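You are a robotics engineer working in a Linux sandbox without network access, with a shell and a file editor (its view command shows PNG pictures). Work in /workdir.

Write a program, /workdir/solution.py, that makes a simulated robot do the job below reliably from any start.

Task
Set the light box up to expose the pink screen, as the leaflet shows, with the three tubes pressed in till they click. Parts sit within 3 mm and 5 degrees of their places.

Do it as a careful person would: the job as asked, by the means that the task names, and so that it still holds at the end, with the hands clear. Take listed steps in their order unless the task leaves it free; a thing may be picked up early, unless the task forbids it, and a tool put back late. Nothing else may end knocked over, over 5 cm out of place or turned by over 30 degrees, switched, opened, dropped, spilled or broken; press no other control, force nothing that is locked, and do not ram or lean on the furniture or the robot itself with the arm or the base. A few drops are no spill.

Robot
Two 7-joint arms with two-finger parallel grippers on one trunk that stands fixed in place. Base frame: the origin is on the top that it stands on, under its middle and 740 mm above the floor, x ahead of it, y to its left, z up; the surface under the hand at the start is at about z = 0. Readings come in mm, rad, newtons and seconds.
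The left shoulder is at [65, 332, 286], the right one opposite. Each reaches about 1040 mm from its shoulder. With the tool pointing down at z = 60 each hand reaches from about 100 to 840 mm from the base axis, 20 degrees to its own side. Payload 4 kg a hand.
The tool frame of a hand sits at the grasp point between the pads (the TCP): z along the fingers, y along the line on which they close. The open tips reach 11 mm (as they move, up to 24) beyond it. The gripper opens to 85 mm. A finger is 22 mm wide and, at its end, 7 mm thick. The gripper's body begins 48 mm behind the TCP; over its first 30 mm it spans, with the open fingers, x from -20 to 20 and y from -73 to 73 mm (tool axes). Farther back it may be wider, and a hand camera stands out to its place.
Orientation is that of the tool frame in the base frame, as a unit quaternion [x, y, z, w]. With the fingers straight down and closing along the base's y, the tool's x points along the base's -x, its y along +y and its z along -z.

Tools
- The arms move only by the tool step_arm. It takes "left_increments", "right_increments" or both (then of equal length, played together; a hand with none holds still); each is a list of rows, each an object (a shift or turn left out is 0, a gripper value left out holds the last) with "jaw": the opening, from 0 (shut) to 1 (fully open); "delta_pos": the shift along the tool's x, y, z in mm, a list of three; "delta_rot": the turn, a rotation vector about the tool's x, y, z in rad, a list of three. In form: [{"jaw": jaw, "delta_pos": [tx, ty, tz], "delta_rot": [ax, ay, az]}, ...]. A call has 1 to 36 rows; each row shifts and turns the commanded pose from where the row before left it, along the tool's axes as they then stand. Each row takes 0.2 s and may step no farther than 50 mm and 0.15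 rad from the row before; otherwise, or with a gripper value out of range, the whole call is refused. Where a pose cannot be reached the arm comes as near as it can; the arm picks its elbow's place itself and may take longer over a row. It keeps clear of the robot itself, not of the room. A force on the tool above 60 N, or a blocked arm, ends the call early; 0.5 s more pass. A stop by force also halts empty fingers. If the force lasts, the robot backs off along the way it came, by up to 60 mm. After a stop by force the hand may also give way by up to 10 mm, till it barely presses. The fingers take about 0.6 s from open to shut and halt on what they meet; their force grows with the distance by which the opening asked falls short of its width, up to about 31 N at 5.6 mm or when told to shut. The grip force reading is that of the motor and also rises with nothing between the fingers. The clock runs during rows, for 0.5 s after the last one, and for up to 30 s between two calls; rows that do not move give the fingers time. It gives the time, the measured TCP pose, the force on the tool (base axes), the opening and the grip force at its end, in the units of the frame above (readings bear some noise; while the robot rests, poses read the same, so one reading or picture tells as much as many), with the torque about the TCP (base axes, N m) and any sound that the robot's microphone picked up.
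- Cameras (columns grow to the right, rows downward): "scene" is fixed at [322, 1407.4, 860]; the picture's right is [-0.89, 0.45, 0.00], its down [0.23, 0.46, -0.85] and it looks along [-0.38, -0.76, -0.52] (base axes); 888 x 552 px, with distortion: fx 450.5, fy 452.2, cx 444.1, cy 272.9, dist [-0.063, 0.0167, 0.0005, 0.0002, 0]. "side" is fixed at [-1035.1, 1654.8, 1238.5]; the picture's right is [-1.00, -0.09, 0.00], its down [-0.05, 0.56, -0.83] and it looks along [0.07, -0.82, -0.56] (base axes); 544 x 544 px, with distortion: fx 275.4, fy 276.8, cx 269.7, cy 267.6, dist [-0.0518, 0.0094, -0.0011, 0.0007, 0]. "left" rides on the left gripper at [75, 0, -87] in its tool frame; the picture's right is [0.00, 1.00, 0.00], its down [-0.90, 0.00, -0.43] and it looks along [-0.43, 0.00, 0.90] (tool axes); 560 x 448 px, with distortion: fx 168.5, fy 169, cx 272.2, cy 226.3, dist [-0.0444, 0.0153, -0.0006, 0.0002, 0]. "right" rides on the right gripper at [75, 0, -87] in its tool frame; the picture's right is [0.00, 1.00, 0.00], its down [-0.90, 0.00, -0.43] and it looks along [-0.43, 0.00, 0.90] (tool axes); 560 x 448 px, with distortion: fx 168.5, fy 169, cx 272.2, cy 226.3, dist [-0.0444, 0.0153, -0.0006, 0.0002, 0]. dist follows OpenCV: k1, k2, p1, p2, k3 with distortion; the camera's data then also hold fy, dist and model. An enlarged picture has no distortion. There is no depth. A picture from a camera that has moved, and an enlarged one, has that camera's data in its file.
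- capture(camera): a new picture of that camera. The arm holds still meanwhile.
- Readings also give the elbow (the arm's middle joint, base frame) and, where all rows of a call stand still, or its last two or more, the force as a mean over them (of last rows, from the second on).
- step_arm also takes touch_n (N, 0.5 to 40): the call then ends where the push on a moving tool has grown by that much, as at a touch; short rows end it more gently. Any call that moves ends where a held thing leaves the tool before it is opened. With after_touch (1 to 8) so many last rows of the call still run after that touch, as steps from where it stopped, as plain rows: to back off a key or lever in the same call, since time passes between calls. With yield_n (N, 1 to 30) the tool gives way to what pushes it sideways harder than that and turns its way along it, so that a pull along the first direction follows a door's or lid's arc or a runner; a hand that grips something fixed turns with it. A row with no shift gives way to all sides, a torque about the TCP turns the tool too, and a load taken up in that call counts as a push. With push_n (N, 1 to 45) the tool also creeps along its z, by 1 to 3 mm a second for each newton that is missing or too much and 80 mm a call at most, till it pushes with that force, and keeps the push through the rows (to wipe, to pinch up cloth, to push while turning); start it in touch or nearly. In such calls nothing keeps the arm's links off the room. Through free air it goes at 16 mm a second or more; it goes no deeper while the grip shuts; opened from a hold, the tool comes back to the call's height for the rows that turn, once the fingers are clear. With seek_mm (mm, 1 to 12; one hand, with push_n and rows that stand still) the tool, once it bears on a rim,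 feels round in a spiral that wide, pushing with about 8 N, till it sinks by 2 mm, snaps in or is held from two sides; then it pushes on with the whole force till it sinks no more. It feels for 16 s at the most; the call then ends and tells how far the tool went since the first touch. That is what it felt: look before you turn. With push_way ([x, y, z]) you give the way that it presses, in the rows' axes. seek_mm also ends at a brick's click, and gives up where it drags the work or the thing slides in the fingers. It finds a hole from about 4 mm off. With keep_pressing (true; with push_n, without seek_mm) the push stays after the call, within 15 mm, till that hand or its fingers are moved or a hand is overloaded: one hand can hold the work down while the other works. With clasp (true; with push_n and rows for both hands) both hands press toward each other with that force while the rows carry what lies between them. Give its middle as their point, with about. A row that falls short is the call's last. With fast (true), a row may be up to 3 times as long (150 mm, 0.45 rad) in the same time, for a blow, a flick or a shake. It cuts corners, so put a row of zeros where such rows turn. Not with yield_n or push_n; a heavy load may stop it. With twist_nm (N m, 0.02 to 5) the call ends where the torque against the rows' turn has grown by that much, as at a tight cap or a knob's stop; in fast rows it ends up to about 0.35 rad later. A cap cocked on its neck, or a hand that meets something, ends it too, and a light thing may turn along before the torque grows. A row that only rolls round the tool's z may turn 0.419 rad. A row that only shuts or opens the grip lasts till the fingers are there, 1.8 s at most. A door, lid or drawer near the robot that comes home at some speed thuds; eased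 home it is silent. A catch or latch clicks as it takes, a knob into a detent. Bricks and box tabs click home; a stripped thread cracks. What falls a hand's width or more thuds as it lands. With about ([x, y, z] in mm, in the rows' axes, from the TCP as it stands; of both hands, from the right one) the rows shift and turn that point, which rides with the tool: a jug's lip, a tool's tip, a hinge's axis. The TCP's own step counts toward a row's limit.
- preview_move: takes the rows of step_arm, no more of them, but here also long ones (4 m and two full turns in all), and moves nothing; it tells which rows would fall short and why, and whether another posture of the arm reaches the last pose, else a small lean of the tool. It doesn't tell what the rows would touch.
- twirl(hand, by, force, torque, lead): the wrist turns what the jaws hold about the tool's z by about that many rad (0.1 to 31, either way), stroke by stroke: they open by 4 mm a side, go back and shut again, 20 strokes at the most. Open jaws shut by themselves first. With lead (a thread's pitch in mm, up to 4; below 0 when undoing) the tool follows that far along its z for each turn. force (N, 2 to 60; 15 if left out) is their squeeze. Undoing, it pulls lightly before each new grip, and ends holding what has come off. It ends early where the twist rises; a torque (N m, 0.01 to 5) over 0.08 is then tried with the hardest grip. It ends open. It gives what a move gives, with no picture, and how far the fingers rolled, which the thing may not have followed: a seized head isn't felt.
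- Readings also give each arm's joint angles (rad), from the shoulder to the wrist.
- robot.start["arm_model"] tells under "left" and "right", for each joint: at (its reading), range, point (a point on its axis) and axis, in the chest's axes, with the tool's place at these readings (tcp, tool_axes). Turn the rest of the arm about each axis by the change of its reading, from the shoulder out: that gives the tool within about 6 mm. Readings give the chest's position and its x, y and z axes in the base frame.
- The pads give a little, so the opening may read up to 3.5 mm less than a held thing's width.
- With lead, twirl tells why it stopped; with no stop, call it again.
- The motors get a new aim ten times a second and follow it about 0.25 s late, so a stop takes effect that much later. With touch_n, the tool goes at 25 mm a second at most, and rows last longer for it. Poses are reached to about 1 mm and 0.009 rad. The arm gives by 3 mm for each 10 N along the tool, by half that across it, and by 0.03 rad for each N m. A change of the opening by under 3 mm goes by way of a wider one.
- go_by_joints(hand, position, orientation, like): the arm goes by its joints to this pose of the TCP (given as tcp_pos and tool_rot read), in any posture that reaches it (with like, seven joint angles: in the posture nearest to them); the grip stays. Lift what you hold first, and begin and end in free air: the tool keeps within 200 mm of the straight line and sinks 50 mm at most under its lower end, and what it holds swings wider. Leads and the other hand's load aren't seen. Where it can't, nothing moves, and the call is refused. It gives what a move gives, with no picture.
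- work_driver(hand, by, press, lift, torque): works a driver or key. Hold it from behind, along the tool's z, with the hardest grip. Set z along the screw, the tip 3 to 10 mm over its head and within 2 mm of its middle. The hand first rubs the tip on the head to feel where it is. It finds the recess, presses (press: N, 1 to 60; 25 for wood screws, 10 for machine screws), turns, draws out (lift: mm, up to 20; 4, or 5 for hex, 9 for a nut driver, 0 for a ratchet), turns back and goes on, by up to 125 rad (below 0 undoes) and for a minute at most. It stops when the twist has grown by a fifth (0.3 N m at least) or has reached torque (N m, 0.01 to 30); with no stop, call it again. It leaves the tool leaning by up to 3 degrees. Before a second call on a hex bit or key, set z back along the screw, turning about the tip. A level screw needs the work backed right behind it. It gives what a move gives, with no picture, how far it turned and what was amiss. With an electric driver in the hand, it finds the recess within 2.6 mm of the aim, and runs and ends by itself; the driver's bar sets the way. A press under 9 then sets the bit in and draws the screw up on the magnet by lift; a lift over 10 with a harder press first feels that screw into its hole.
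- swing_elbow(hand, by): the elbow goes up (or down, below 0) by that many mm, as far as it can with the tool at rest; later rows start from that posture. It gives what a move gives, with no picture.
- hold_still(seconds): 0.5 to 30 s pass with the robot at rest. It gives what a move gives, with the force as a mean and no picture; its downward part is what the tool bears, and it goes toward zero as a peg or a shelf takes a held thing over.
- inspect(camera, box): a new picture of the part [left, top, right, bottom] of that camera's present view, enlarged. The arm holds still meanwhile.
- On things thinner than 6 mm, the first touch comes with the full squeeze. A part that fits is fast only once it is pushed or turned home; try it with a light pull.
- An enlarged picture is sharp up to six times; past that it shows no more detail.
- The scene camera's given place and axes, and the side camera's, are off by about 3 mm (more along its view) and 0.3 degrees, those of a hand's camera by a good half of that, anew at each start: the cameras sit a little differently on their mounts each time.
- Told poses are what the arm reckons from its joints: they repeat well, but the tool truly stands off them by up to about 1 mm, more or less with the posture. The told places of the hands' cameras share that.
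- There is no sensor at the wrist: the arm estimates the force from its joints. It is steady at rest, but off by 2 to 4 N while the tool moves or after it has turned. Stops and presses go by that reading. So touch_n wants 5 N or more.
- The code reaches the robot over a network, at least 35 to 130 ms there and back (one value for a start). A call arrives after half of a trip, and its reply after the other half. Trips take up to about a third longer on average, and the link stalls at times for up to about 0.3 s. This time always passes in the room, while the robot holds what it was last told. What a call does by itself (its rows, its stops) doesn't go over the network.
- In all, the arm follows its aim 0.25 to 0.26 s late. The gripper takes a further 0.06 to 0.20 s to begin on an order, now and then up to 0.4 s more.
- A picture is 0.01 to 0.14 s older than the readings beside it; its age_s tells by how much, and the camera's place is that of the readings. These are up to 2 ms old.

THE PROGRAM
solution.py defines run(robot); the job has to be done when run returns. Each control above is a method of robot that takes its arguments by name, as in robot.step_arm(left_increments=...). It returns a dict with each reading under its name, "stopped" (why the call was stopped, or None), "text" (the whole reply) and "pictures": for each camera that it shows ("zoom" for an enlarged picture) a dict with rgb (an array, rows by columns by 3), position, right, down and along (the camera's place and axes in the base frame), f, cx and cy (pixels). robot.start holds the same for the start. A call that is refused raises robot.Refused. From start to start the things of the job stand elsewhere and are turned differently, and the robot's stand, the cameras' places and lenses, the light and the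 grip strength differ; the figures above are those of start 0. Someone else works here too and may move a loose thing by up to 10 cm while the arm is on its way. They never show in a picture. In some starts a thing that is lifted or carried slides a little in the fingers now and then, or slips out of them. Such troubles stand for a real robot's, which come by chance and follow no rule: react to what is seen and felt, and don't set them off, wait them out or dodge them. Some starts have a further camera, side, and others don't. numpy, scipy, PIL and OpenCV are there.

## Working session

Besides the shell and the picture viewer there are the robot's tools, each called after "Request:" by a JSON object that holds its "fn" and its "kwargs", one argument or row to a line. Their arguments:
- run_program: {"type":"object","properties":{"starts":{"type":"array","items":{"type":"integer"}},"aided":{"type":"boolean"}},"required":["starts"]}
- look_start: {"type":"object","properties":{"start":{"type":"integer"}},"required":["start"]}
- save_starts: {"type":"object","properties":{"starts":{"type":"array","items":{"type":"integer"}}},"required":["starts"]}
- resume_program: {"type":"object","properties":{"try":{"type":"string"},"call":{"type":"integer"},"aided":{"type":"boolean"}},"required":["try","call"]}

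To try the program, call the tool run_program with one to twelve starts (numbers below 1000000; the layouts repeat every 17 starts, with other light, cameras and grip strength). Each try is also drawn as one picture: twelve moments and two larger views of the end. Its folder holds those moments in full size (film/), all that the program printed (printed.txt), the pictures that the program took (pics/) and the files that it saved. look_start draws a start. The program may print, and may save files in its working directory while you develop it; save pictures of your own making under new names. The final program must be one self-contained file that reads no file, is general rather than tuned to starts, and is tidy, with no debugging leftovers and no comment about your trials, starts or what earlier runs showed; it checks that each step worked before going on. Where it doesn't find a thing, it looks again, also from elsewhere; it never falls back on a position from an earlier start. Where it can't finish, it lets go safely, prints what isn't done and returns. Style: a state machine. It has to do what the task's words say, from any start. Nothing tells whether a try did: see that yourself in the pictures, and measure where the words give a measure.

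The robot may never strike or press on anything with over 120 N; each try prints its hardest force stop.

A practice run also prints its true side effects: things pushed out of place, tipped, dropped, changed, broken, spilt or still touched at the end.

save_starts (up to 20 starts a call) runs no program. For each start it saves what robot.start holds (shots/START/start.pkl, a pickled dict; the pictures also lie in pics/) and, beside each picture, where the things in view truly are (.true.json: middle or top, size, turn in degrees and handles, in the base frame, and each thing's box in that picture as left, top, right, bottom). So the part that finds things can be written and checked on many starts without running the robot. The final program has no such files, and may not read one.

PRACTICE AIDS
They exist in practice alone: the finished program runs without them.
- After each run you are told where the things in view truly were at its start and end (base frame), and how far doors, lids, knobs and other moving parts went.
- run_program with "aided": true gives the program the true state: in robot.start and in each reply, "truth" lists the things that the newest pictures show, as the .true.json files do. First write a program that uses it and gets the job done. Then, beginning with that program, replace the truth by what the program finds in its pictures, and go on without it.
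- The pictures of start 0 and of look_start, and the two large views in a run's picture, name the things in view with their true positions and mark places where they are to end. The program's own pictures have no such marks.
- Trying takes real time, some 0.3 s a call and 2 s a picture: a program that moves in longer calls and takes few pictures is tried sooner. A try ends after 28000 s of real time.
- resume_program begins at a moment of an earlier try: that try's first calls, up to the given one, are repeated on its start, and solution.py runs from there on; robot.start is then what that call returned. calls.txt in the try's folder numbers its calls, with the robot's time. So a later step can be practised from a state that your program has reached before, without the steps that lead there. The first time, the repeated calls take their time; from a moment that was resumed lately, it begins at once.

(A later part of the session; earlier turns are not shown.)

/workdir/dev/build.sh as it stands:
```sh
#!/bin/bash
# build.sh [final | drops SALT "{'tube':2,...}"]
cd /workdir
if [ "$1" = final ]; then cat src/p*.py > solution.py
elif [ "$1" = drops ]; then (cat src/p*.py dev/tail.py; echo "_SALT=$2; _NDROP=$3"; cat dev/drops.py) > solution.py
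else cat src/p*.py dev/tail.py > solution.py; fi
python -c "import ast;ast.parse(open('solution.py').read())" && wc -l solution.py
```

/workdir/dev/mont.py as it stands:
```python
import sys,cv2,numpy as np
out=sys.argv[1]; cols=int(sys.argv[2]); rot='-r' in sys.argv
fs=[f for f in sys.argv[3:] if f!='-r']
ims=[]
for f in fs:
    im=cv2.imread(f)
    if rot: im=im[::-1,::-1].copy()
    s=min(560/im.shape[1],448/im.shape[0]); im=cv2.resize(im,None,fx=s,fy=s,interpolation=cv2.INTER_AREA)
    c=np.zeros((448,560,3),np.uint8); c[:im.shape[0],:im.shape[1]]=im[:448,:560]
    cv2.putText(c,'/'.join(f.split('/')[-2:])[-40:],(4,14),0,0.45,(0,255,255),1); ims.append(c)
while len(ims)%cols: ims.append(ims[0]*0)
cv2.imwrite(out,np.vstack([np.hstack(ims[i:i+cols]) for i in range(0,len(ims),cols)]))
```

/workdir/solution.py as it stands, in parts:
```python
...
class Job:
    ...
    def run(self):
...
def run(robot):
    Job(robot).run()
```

View /tmp/m1016.png

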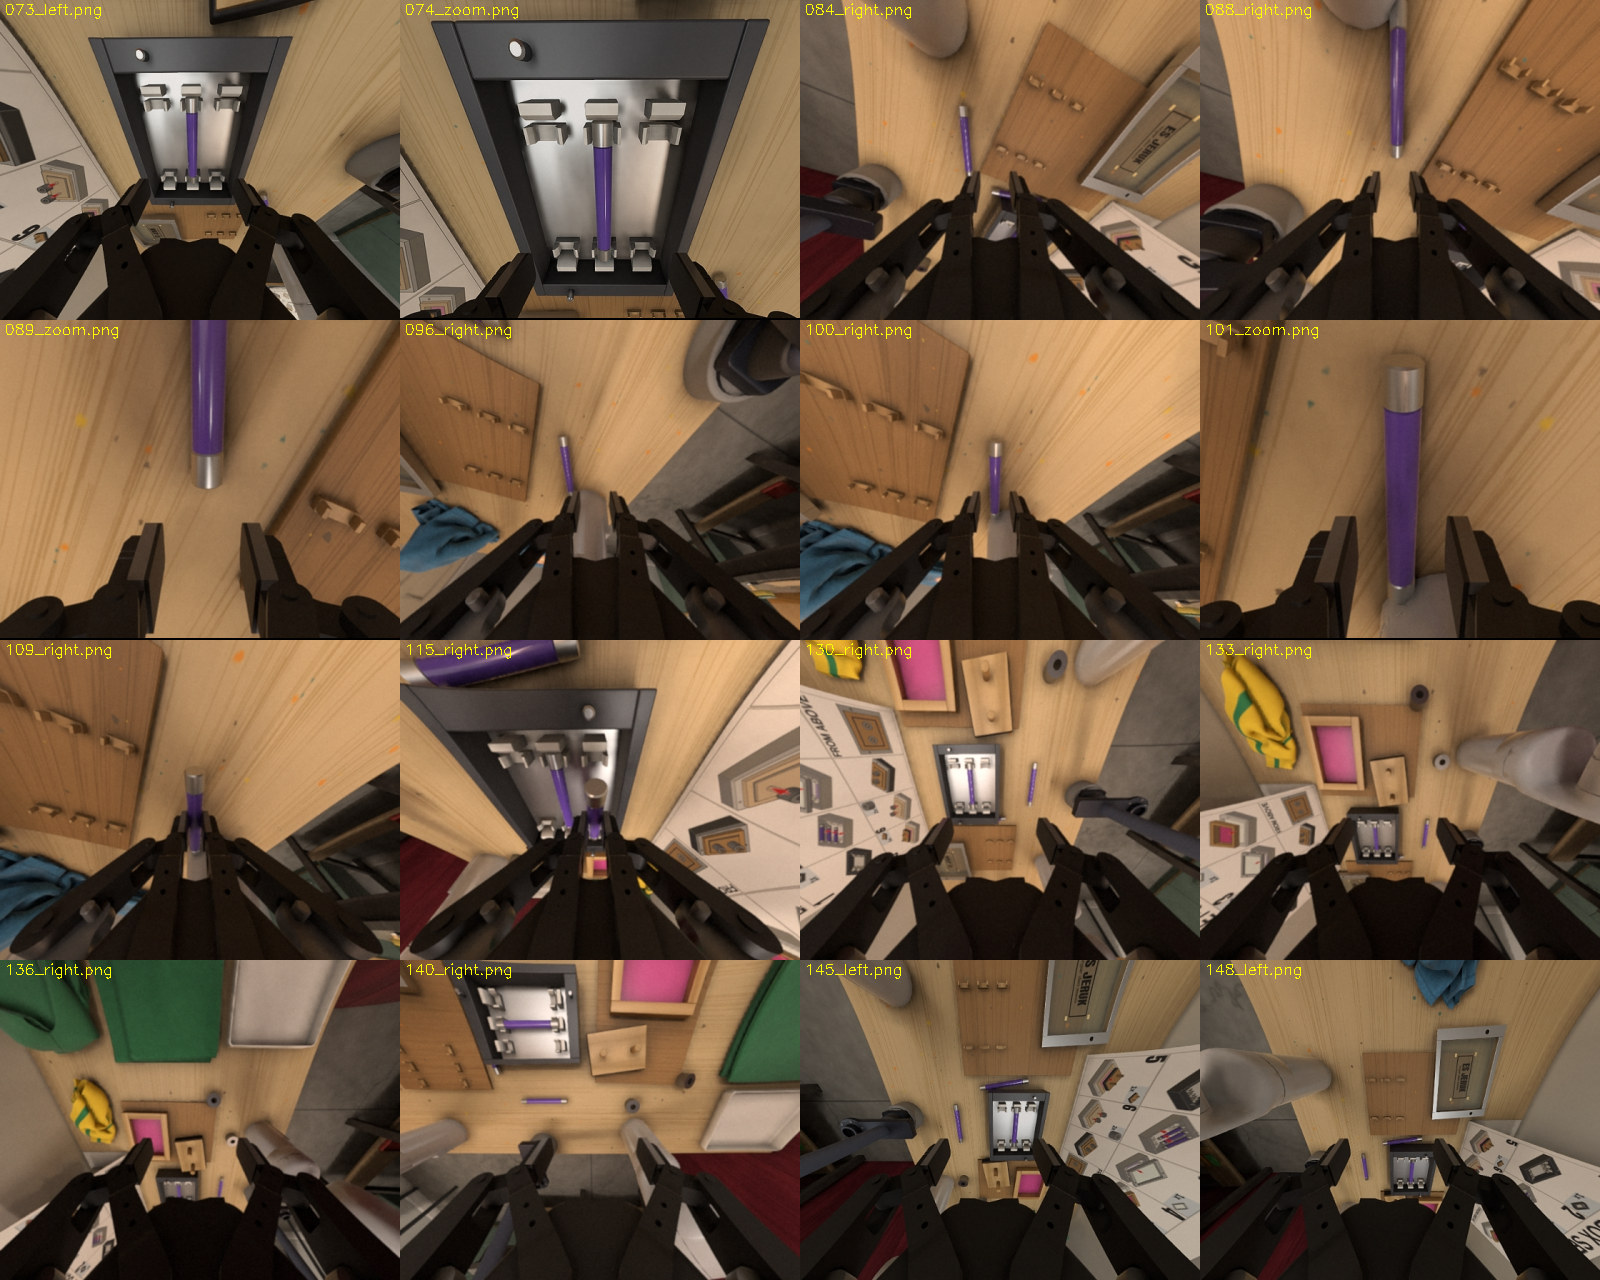

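View /tmp/m1022.png

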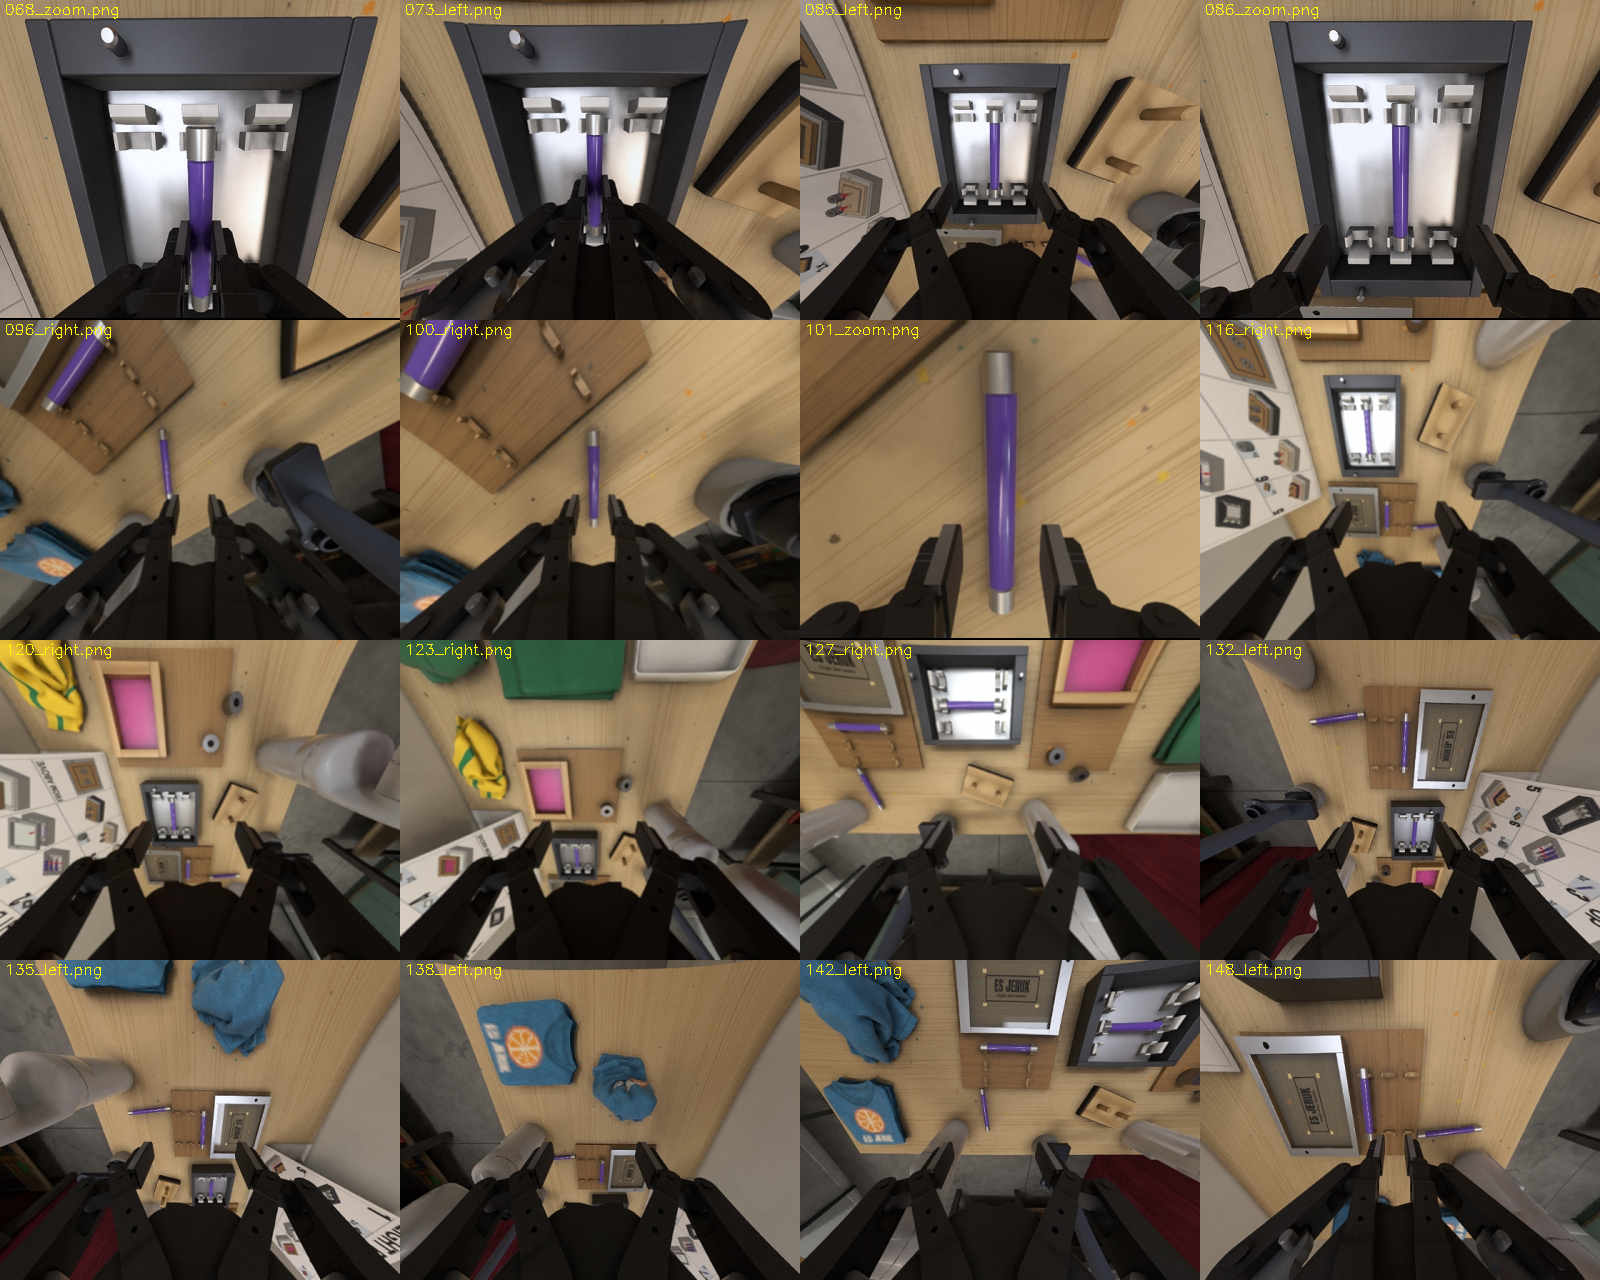

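Request:
{"fn": "run_program", "kwargs": {
  "starts": [1027,1028,1029,1030,1031]
}}

```text
start 1027: the program ran to its end; ended at 776 s after 473 calls; force stops 0; side effects: none; picture: runs/040_start1027/film.png
truly, at the start (base frame, mm): framed film glass middle [496.0, 316.0, 17.0], turned 14.0 degrees; coated screen middle [413.0, -388.0, 21.0], turned -106.0 degrees; pressure pad middle [220.0, -305.0, 43.0], turned 9.0 degrees; ring weight middle [233.0, -154.0, 14.0], turned 28.0 degrees; ring weight middle [237.0, -454.0, 23.0], turned -140.0 degrees; lamp tube middle [176.0, 97.0, 8.0], turned -100.0 degrees; lamp tube middle [175.0, 238.0, 14.0], turned -147.0 degrees; lamp tube middle [412.0, 96.0, 8.0], turned 0.0 degrees; light box leaflet middle [648.0, -30.0, 133.0], turned -90.0 degrees; light box middle [361.0, -35.0, 33.0], turned -90.0 degrees; tube board middle [362.0, 255.0, 12.0], turned -90.0 degrees; pad board middle [341.0, -367.0, 5.0], turned -106.0 degrees; yellow towel middle [618.0, -411.0, 26.0], its own corners [[628.0, -423.0, 3.0], [631.0, -521.0, 28.0], [616.0, -494.0, 52.0], [680.0, -298.0, 10.0]], 21% lying open
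truly, at the end (base frame, mm): framed film glass middle [361.0, -36.0, 60.0], turned -90.0 degrees; coated screen middle [361.0, -35.0, 69.0], turned 90.0 degrees; pressure pad middle [361.0, -35.0, 92.0], turned 91.0 degrees; ring weight middle [361.0, 3.0, 100.0], turned 113.0 degrees; ring weight middle [361.0, -73.0, 100.0], turned -50.0 degrees; lamp tube middle [405.0, -35.0, 30.0], turned 90.0 degrees; lamp tube middle [317.0, -35.0, 30.0], turned 90.0 degrees; folded blue t-shirt middle [130.0, 695.0, 31.0], turned -89.0 degrees; folded blue t-shirt middle [140.0, 699.0, 10.0], turned -91.0 degrees; white tray middle [98.0, -730.0, 18.0], turned -90.0 degrees; blue t-shirt middle [380.0, 582.0, 36.0], its own corners (two of the hem, then the upper outer ends) [[301.0, 583.0, 2.0], [373.0, 593.0, 2.0], [427.0, 490.0, 1.0], [325.0, 665.0, 1.0]], the middle of its top edge [463.0, 569.0, 5.0], 19% lying open
the tube is in place
the tube is in place
the tube is in place
align: stopped in row 1 (left hand): the held thing left the tool; the commanded pose is now the measured one
the film glass is in place
the screen is in place
the pad is in place
the ring is in place
the ring is in place
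the light box is set up

start 1028: the program ran to its end; ended at 558 s after 384 calls; force stops 0; side effects: none; picture: runs/040_start1028/film.png
truly, at the start (base frame, mm): framed film glass middle [441.0, 358.0, 17.0], turned -91.0 degrees; coated screen middle [423.0, -180.0, 21.0], turned 14.0 degrees; pressure pad middle [173.0, -106.0, 41.0], turned 122.0 degrees; ring weight middle [241.0, -256.0, 23.0], turned -124.0 degrees; ring weight middle [468.0, -323.0, 23.0], turned 147.0 degrees; lamp tube middle [221.0, 125.0, 8.0], turned 89.0 degrees; lamp tube middle [166.0, 257.0, 8.0], turned 104.0 degrees; lamp tube middle [263.0, 289.0, 17.0], turned 96.0 degrees; pad board middle [361.0, -217.0, 5.0], turned -88.0 degrees; light box middle [361.0, 65.0, 33.0], turned -90.0 degrees; light box leaflet middle [648.0, 70.0, 133.0], turned -90.0 degrees; tube board middle [376.0, 359.0, 12.0], turned -91.0 degrees; yellow towel middle [618.0, -311.0, 26.0], its own corners [[628.0, -323.0, 3.0], [631.0, -421.0, 28.0], [616.0, -394.0, 52.0], [680.0, -198.0, 10.0]], 21% lying open
truly, at the end (base frame, mm): framed film glass middle [361.0, 66.0, 60.0], turned -90.0 degrees; coated screen middle [361.0, 66.0, 69.0], turned 90.0 degrees; pressure pad middle [361.0, 67.0, 92.0], turned 90.0 degrees; ring weight middle [362.0, 29.0, 100.0], turned -33.0 degrees; ring weight middle [360.0, 104.0, 100.0], turned -122.0 degrees; lamp tube middle [317.0, 65.0, 30.0], turned 90.0 degrees; lamp tube middle [405.0, 65.0, 30.0], turned 90.0 degrees; lamp tube middle [361.0, 65.0, 30.0], turned 90.0 degrees; white tray middle [98.0, -630.0, 18.0], turned -90.0 degrees; folded blue t-shirt middle [130.0, 795.0, 31.0], turned -89.0 degrees; folded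 blue t-shirt middle [140.0, 799.0, 10.0], turned -91.0 degrees; folded green shorts middle [367.0, -620.0, 24.0], turned -89.0 degrees; folded green shorts middle [359.0, -623.0, 8.0], turned -91.0 degrees; blue t-shirt middle [380.0, 682.0, 36.0], its own corners (two of the hem, then the upper outer ends) [[301.0, 683.0, 2.0], [373.0, 693.0, 2.0], [427.0, 590.0, 1.0], [325.0, 765.0, 1.0]], the middle of its top edge [463.0, 669.0, 5.0], 19% lying open
the tube is in place
the tube is in place
the tube is in place
the film glass is in place
the screen is in place
the pad is in place
the ring is in place
the ring is in place
the light box is set up

start 1029: the program ran to its end; ended at 554 s after 375 calls; force stops 0; side effects: none; picture: runs/040_start1029/film.png
truly, at the start (base frame, mm): framed film glass middle [460.0, 535.0, 17.0], turned -164.0 degrees; coated screen middle [443.0, -100.0, 21.0], turned -89.0 degrees; pressure pad middle [238.0, -67.0, 43.0], turned 11.0 degrees; ring weight middle [89.0, -84.0, 14.0], turned 174.0 degrees; ring weight middle [297.0, -216.0, 23.0], turned 60.0 degrees; lamp tube middle [249.0, 414.0, 17.0], turned -90.0 degrees; lamp tube middle [190.0, 203.0, 8.0], turned 163.0 degrees; lamp tube middle [142.0, 483.0, 8.0], turned 38.0 degrees; pad board middle [368.0, -101.0, 5.0], turned -89.0 degrees; tube board middle [362.0, 455.0, 12.0], turned -90.0 degrees; light box middle [361.0, 165.0, 33.0], turned -90.0 degrees; light box leaflet middle [648.0, 170.0, 133.0], turned -90.0 degrees; yellow towel middle [618.0, -211.0, 26.0], its own corners [[628.0, -223.0, 3.0], [631.0, -322.0, 28.0], [616.0, -295.0, 52.0], [680.0, -98.0, 10.0]], 21% lying open; blue t-shirt middle [380.0, 782.0,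 36.0], its own corners (two of the hem, then the upper outer ends) [[301.0, 782.0, 2.0], [373.0, 793.0, 2.0], [428.0, 690.0, 1.0], [326.0, 865.0, 1.0]], the middle of its top edge [463.0, 769.0, 5.0], 19% lying open
truly, at the end (base frame, mm): framed film glass middle [361.0, 165.0, 60.0], turned -90.0 degrees; coated screen middle [361.0, 166.0, 69.0], turned 90.0 degrees; pressure pad middle [360.0, 167.0, 92.0], turned -90.0 degrees; ring weight middle [360.0, 128.0, 100.0], turned 115.0 degrees; ring weight middle [360.0, 204.0, 100.0], turned -23.0 degrees; lamp tube middle [317.0, 165.0, 30.0], turned 90.0 degrees; lamp tube middle [405.0, 165.0, 30.0], turned -90.0 degrees; white tray middle [98.0, -530.0, 18.0], turned -90.0 degrees; folded green shorts middle [367.0, -520.0, 24.0], turned -89.0 degrees; folded green shorts middle [359.0, -523.0, 8.0], turned -91.0 degrees; tube board middle [362.0, 455.0, 12.0], turned -90.0 degrees
the tube is in place
the tube is in place
the tube is in place
the film glass is in place
the screen is in place
the pad is in place
the ring is in place
the ring is in place
the light box is set up

start 1030: the program ran to its end; ended at 687 s after 426 calls; force stops 0; side effects: none; picture: runs/040_start1030/film.png
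truly, at the start (base frame, mm): framed film glass middle [499.0, 480.0, 17.0], turned -179.0 degrees; coated screen middle [442.0, -161.0, 21.0], turned -95.0 degrees; pressure pad middle [238.0, -86.0, 43.0], turned 19.0 degrees; ring weight middle [182.0, 72.0, 14.0], turned -72.0 degrees; lamp tube middle [376.0, 308.0, 8.0], turned 179.0 degrees; lamp tube middle [269.0, 455.0, 23.0], turned -90.0 degrees; lamp tube middle [181.0, 463.0, 13.0], turned -58.0 degrees; light box middle [361.0, 165.0, 33.0], turned -90.0 degrees; blue t-shirt middle [380.0, 782.0, 36.0], its own corners (two of the hem, then the upper outer ends) [[301.0, 783.0, 2.0], [373.0, 793.0, 2.0], [427.0, 690.0, 1.0], [325.0, 865.0, 1.0]], the middle of its top edge [462.0, 769.0, 5.0], 19% lying open; tube board middle [362.0, 455.0, 12.0], turned -90.0 degrees; pad board middle [367.0, -154.0, 5.0], turned -95.0 degrees; light box leaflet middle [648.0, 170.0, 133.0], turned -90.0 degrees; yellow towel middle [618.0, -211.0, 26.0], its own corners [[628.0, -223.0, 3.0], [631.0, -321.0, 28.0], [616.0, -294.0, 52.0], [680.0, -98.0, 10.0]], 21% lying open
truly, at the end (base frame, mm): framed film glass middle [361.0, 166.0, 60.0], turned -90.0 degrees; coated screen middle [361.0, 166.0, 69.0], turned 90.0 degrees; pressure pad middle [361.0, 166.0, 92.0], turned -90.0 degrees; ring weight middle [361.0, 128.0, 100.0], turned -157.0 degrees; ring weight middle [361.0, 204.0, 100.0], turned -32.0 degrees; lamp tube middle [317.0, 165.0, 30.0], turned -90.0 degrees; lamp tube middle [361.0, 165.0, 30.0], turned 90.0 degrees; lamp tube middle [405.0, 165.0, 30.0], turned 90.0 degrees; white tray middle [98.0, -530.0, 18.0], turned -90.0 degrees; folded green shorts middle [367.0, -520.0,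 24.0], turned -89.0 degrees; folded green shorts middle [359.0, -523.0, 8.0], turned -91.0 degrees; tube board middle [362.0, 455.0, 12.0], turned -90.0 degrees
the tube is in place
the tube is in place
the tube is in place
the film glass is in place
the screen is in place
the pad is in place
the ring is in place
the ring is in place
the light box is set up

start 1031: the program ran to its end; ended at 717 s after 437 calls; force stops 0; side effects: none; picture: runs/040_start1031/film.png
truly, at the start (base frame, mm): framed film glass middle [429.0, 312.0, 17.0], turned -89.0 degrees; coated screen middle [406.0, -340.0, 21.0], turned -80.0 degrees; pressure pad middle [177.0, -64.0, 34.0], turned -110.0 degrees; ring weight middle [140.0, -420.0, 14.0], turned 27.0 degrees; ring weight middle [254.0, -301.0, 23.0], turned -170.0 degrees; lamp tube middle [158.0, 315.0, 8.0], turned 89.0 degrees; lamp tube middle [180.0, 76.0, 8.0], turned -148.0 degrees; lamp tube middle [298.0, 252.0, 23.0], turned -93.0 degrees; light box middle [361.0, -35.0, 33.0], turned -90.0 degrees; light box leaflet middle [631.0, -13.0, 133.0], turned -89.0 degrees; tube board middle [349.0, 249.0, 12.0], turned -93.0 degrees; pad board middle [332.0, -353.0, 5.0], turned -80.0 degrees; yellow towel middle [618.0, -411.0, 26.0], its own corners [[628.0, -423.0, 3.0], [631.0, -522.0, 28.0], [616.0, -495.0, 52.0], [680.0, -298.0, 10.0]], 21% lying open
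truly, at the end (base frame, mm): framed film glass middle [361.0, -36.0, 60.0], turned -90.0 degrees; coated screen middle [361.0, -35.0, 69.0], turned 90.0 degrees; pressure pad middle [362.0, -35.0, 92.0], turned 90.0 degrees; ring weight middle [361.0, 2.0, 100.0], turned 139.0 degrees; ring weight middle [361.0, -74.0, 100.0], turned -170.0 degrees; lamp tube middle [317.0, -35.0, 30.0], turned 90.0 degrees; lamp tube middle [361.0, -35.0, 31.0], turned -90.0 degrees; lamp tube middle [405.0, -35.0, 30.0], turned 90.0 degrees; folded blue t-shirt middle [130.0, 695.0, 31.0], turned -89.0 degrees; folded blue t-shirt middle [140.0, 699.0, 10.0], turned -91.0 degrees; white tray middle [98.0, -730.0, 18.0], turned -90.0 degrees; blue t-shirt middle [380.0, 582.0, 36.0], its own corners (two of the hem, then the upper outer ends) [[301.0, 582.0, 2.0], [373.0, 593.0, 2.0], [428.0, 490.0, 1.0], [326.0, 665.0, 1.0]], the middle of its top edge [463.0, 569.0, 5.0], 19% lying open
the tube is in place
the tube is in place
the tube is in place
the film glass is in place
the screen is in place
the pad is in place
the ring is in place
carry: stopped in row 8 (right hand): the held thing left the tool; the commanded pose is now the measured one
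the ring is in place
the light box is set up
```

```bash
cd /workdir; python - <<'E'
import glob,cv2,numpy as np,subprocess
fs=[]
for s in (1027,1029):
    Z=sorted(glob.glob(f'/workdir/runs/040_start{s}/pics/*_zoom.png'))
    def purple(f):
        im=cv2.imread(f).astype(int); b,g,r=im[...,0],im[...,1],im[...,2]
        return ((b>g*1.25)&(b>r*1.05)&(b>40)).mean()
    P=[f for f in Z if purple(f)>0.008]
    fs+=P[-3:]
subprocess.run(['python','/workdir/dev/mont.py','/tmp/m.png','3',*fs]); print(fs)
E
cmp solution.py runs/040_start1027/solution.py && cmp solution.py runs/039_start1015/solution.py && echo same
grep -hE "left the (tool|fingers)|cannot|shut to|not in sight|short" runs/039_*/printed.txt runs/040_*/printed.txt | cut -c1-90
```

```text
['/workdir/runs/040_start1027/pics/308_zoom.png', '/workdir/runs/040_start1027/pics/323_zoom.png', '/workdir/runs/040_start1027/pics/334_zoom.png', '/workdir/runs/040_start1029/pics/191_zoom.png', '/workdir/runs/040_start1029/pics/219_zoom.png', '/workdir/runs/040_start1029/pics/231_zoom.png']
same
approach: the tube is not in sight
align: the tube cannot be made out in the fingers
carry: stopped in row 7 (right hand): the held thing left the tool; the commanded pose is 
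carry: the ring has left the fingers
recover: stopped in row 1 (left hand): the held thing left the tool; the commanded pose is
grip: the fingers shut to 0.0 mm, not 15
grip: stopped in row 8 (left hand): the held thing left the tool; the commanded pose is no
align: stopped in row 1 (left hand): the held thing left the tool; the commanded pose is n
carry: stopped in row 8 (right hand): the held thing left the tool; the commanded pose is 
```

View /tmp/m.png

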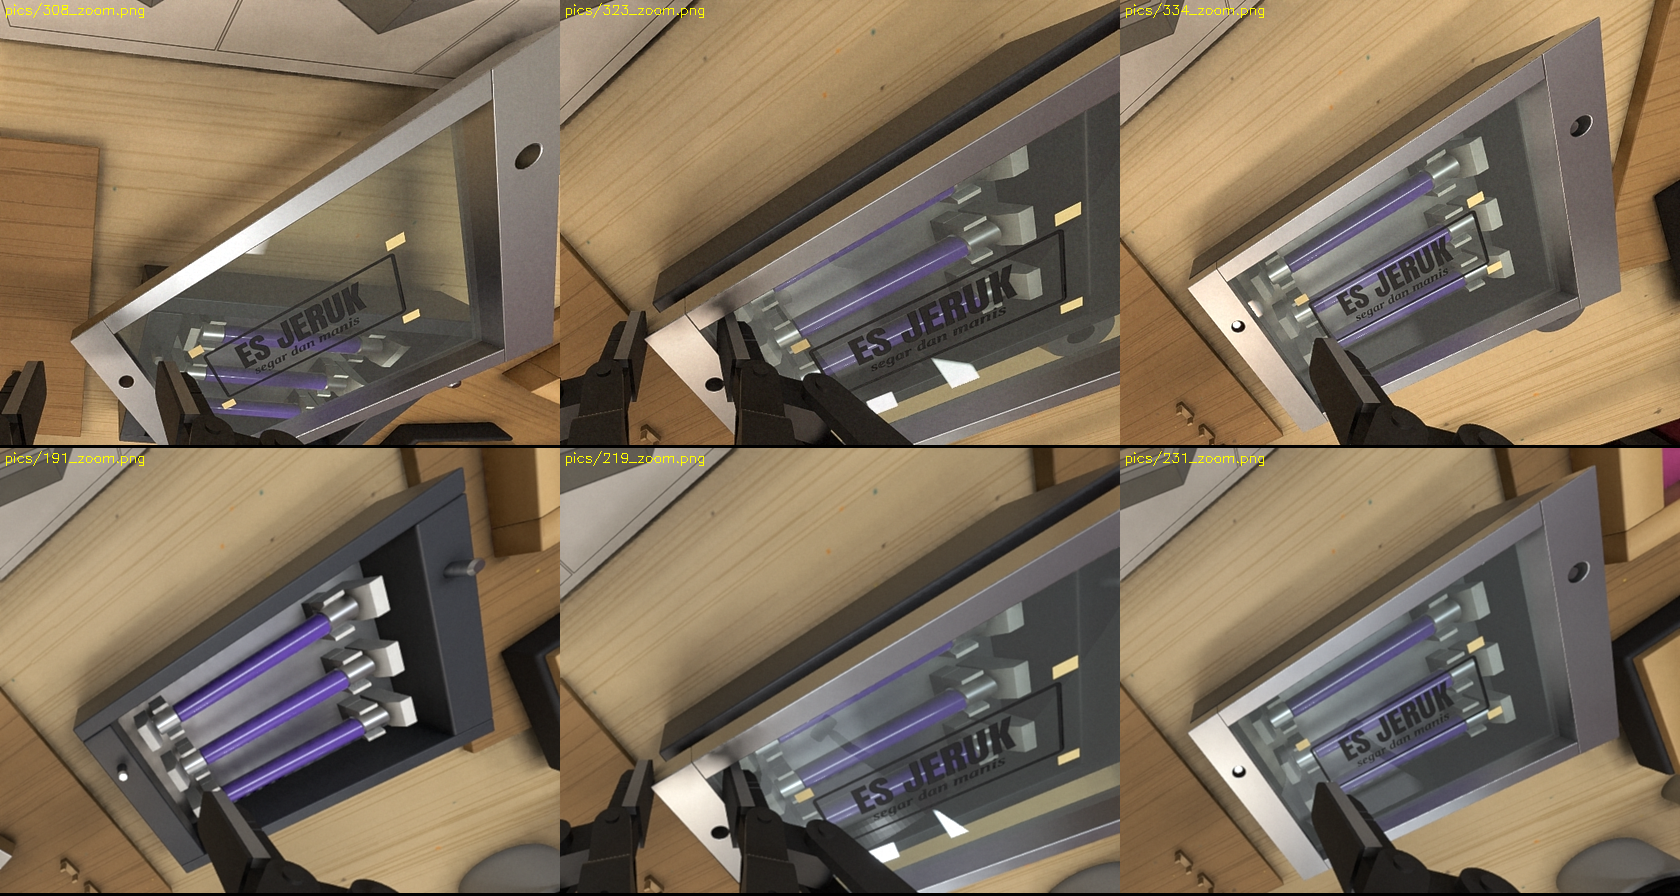

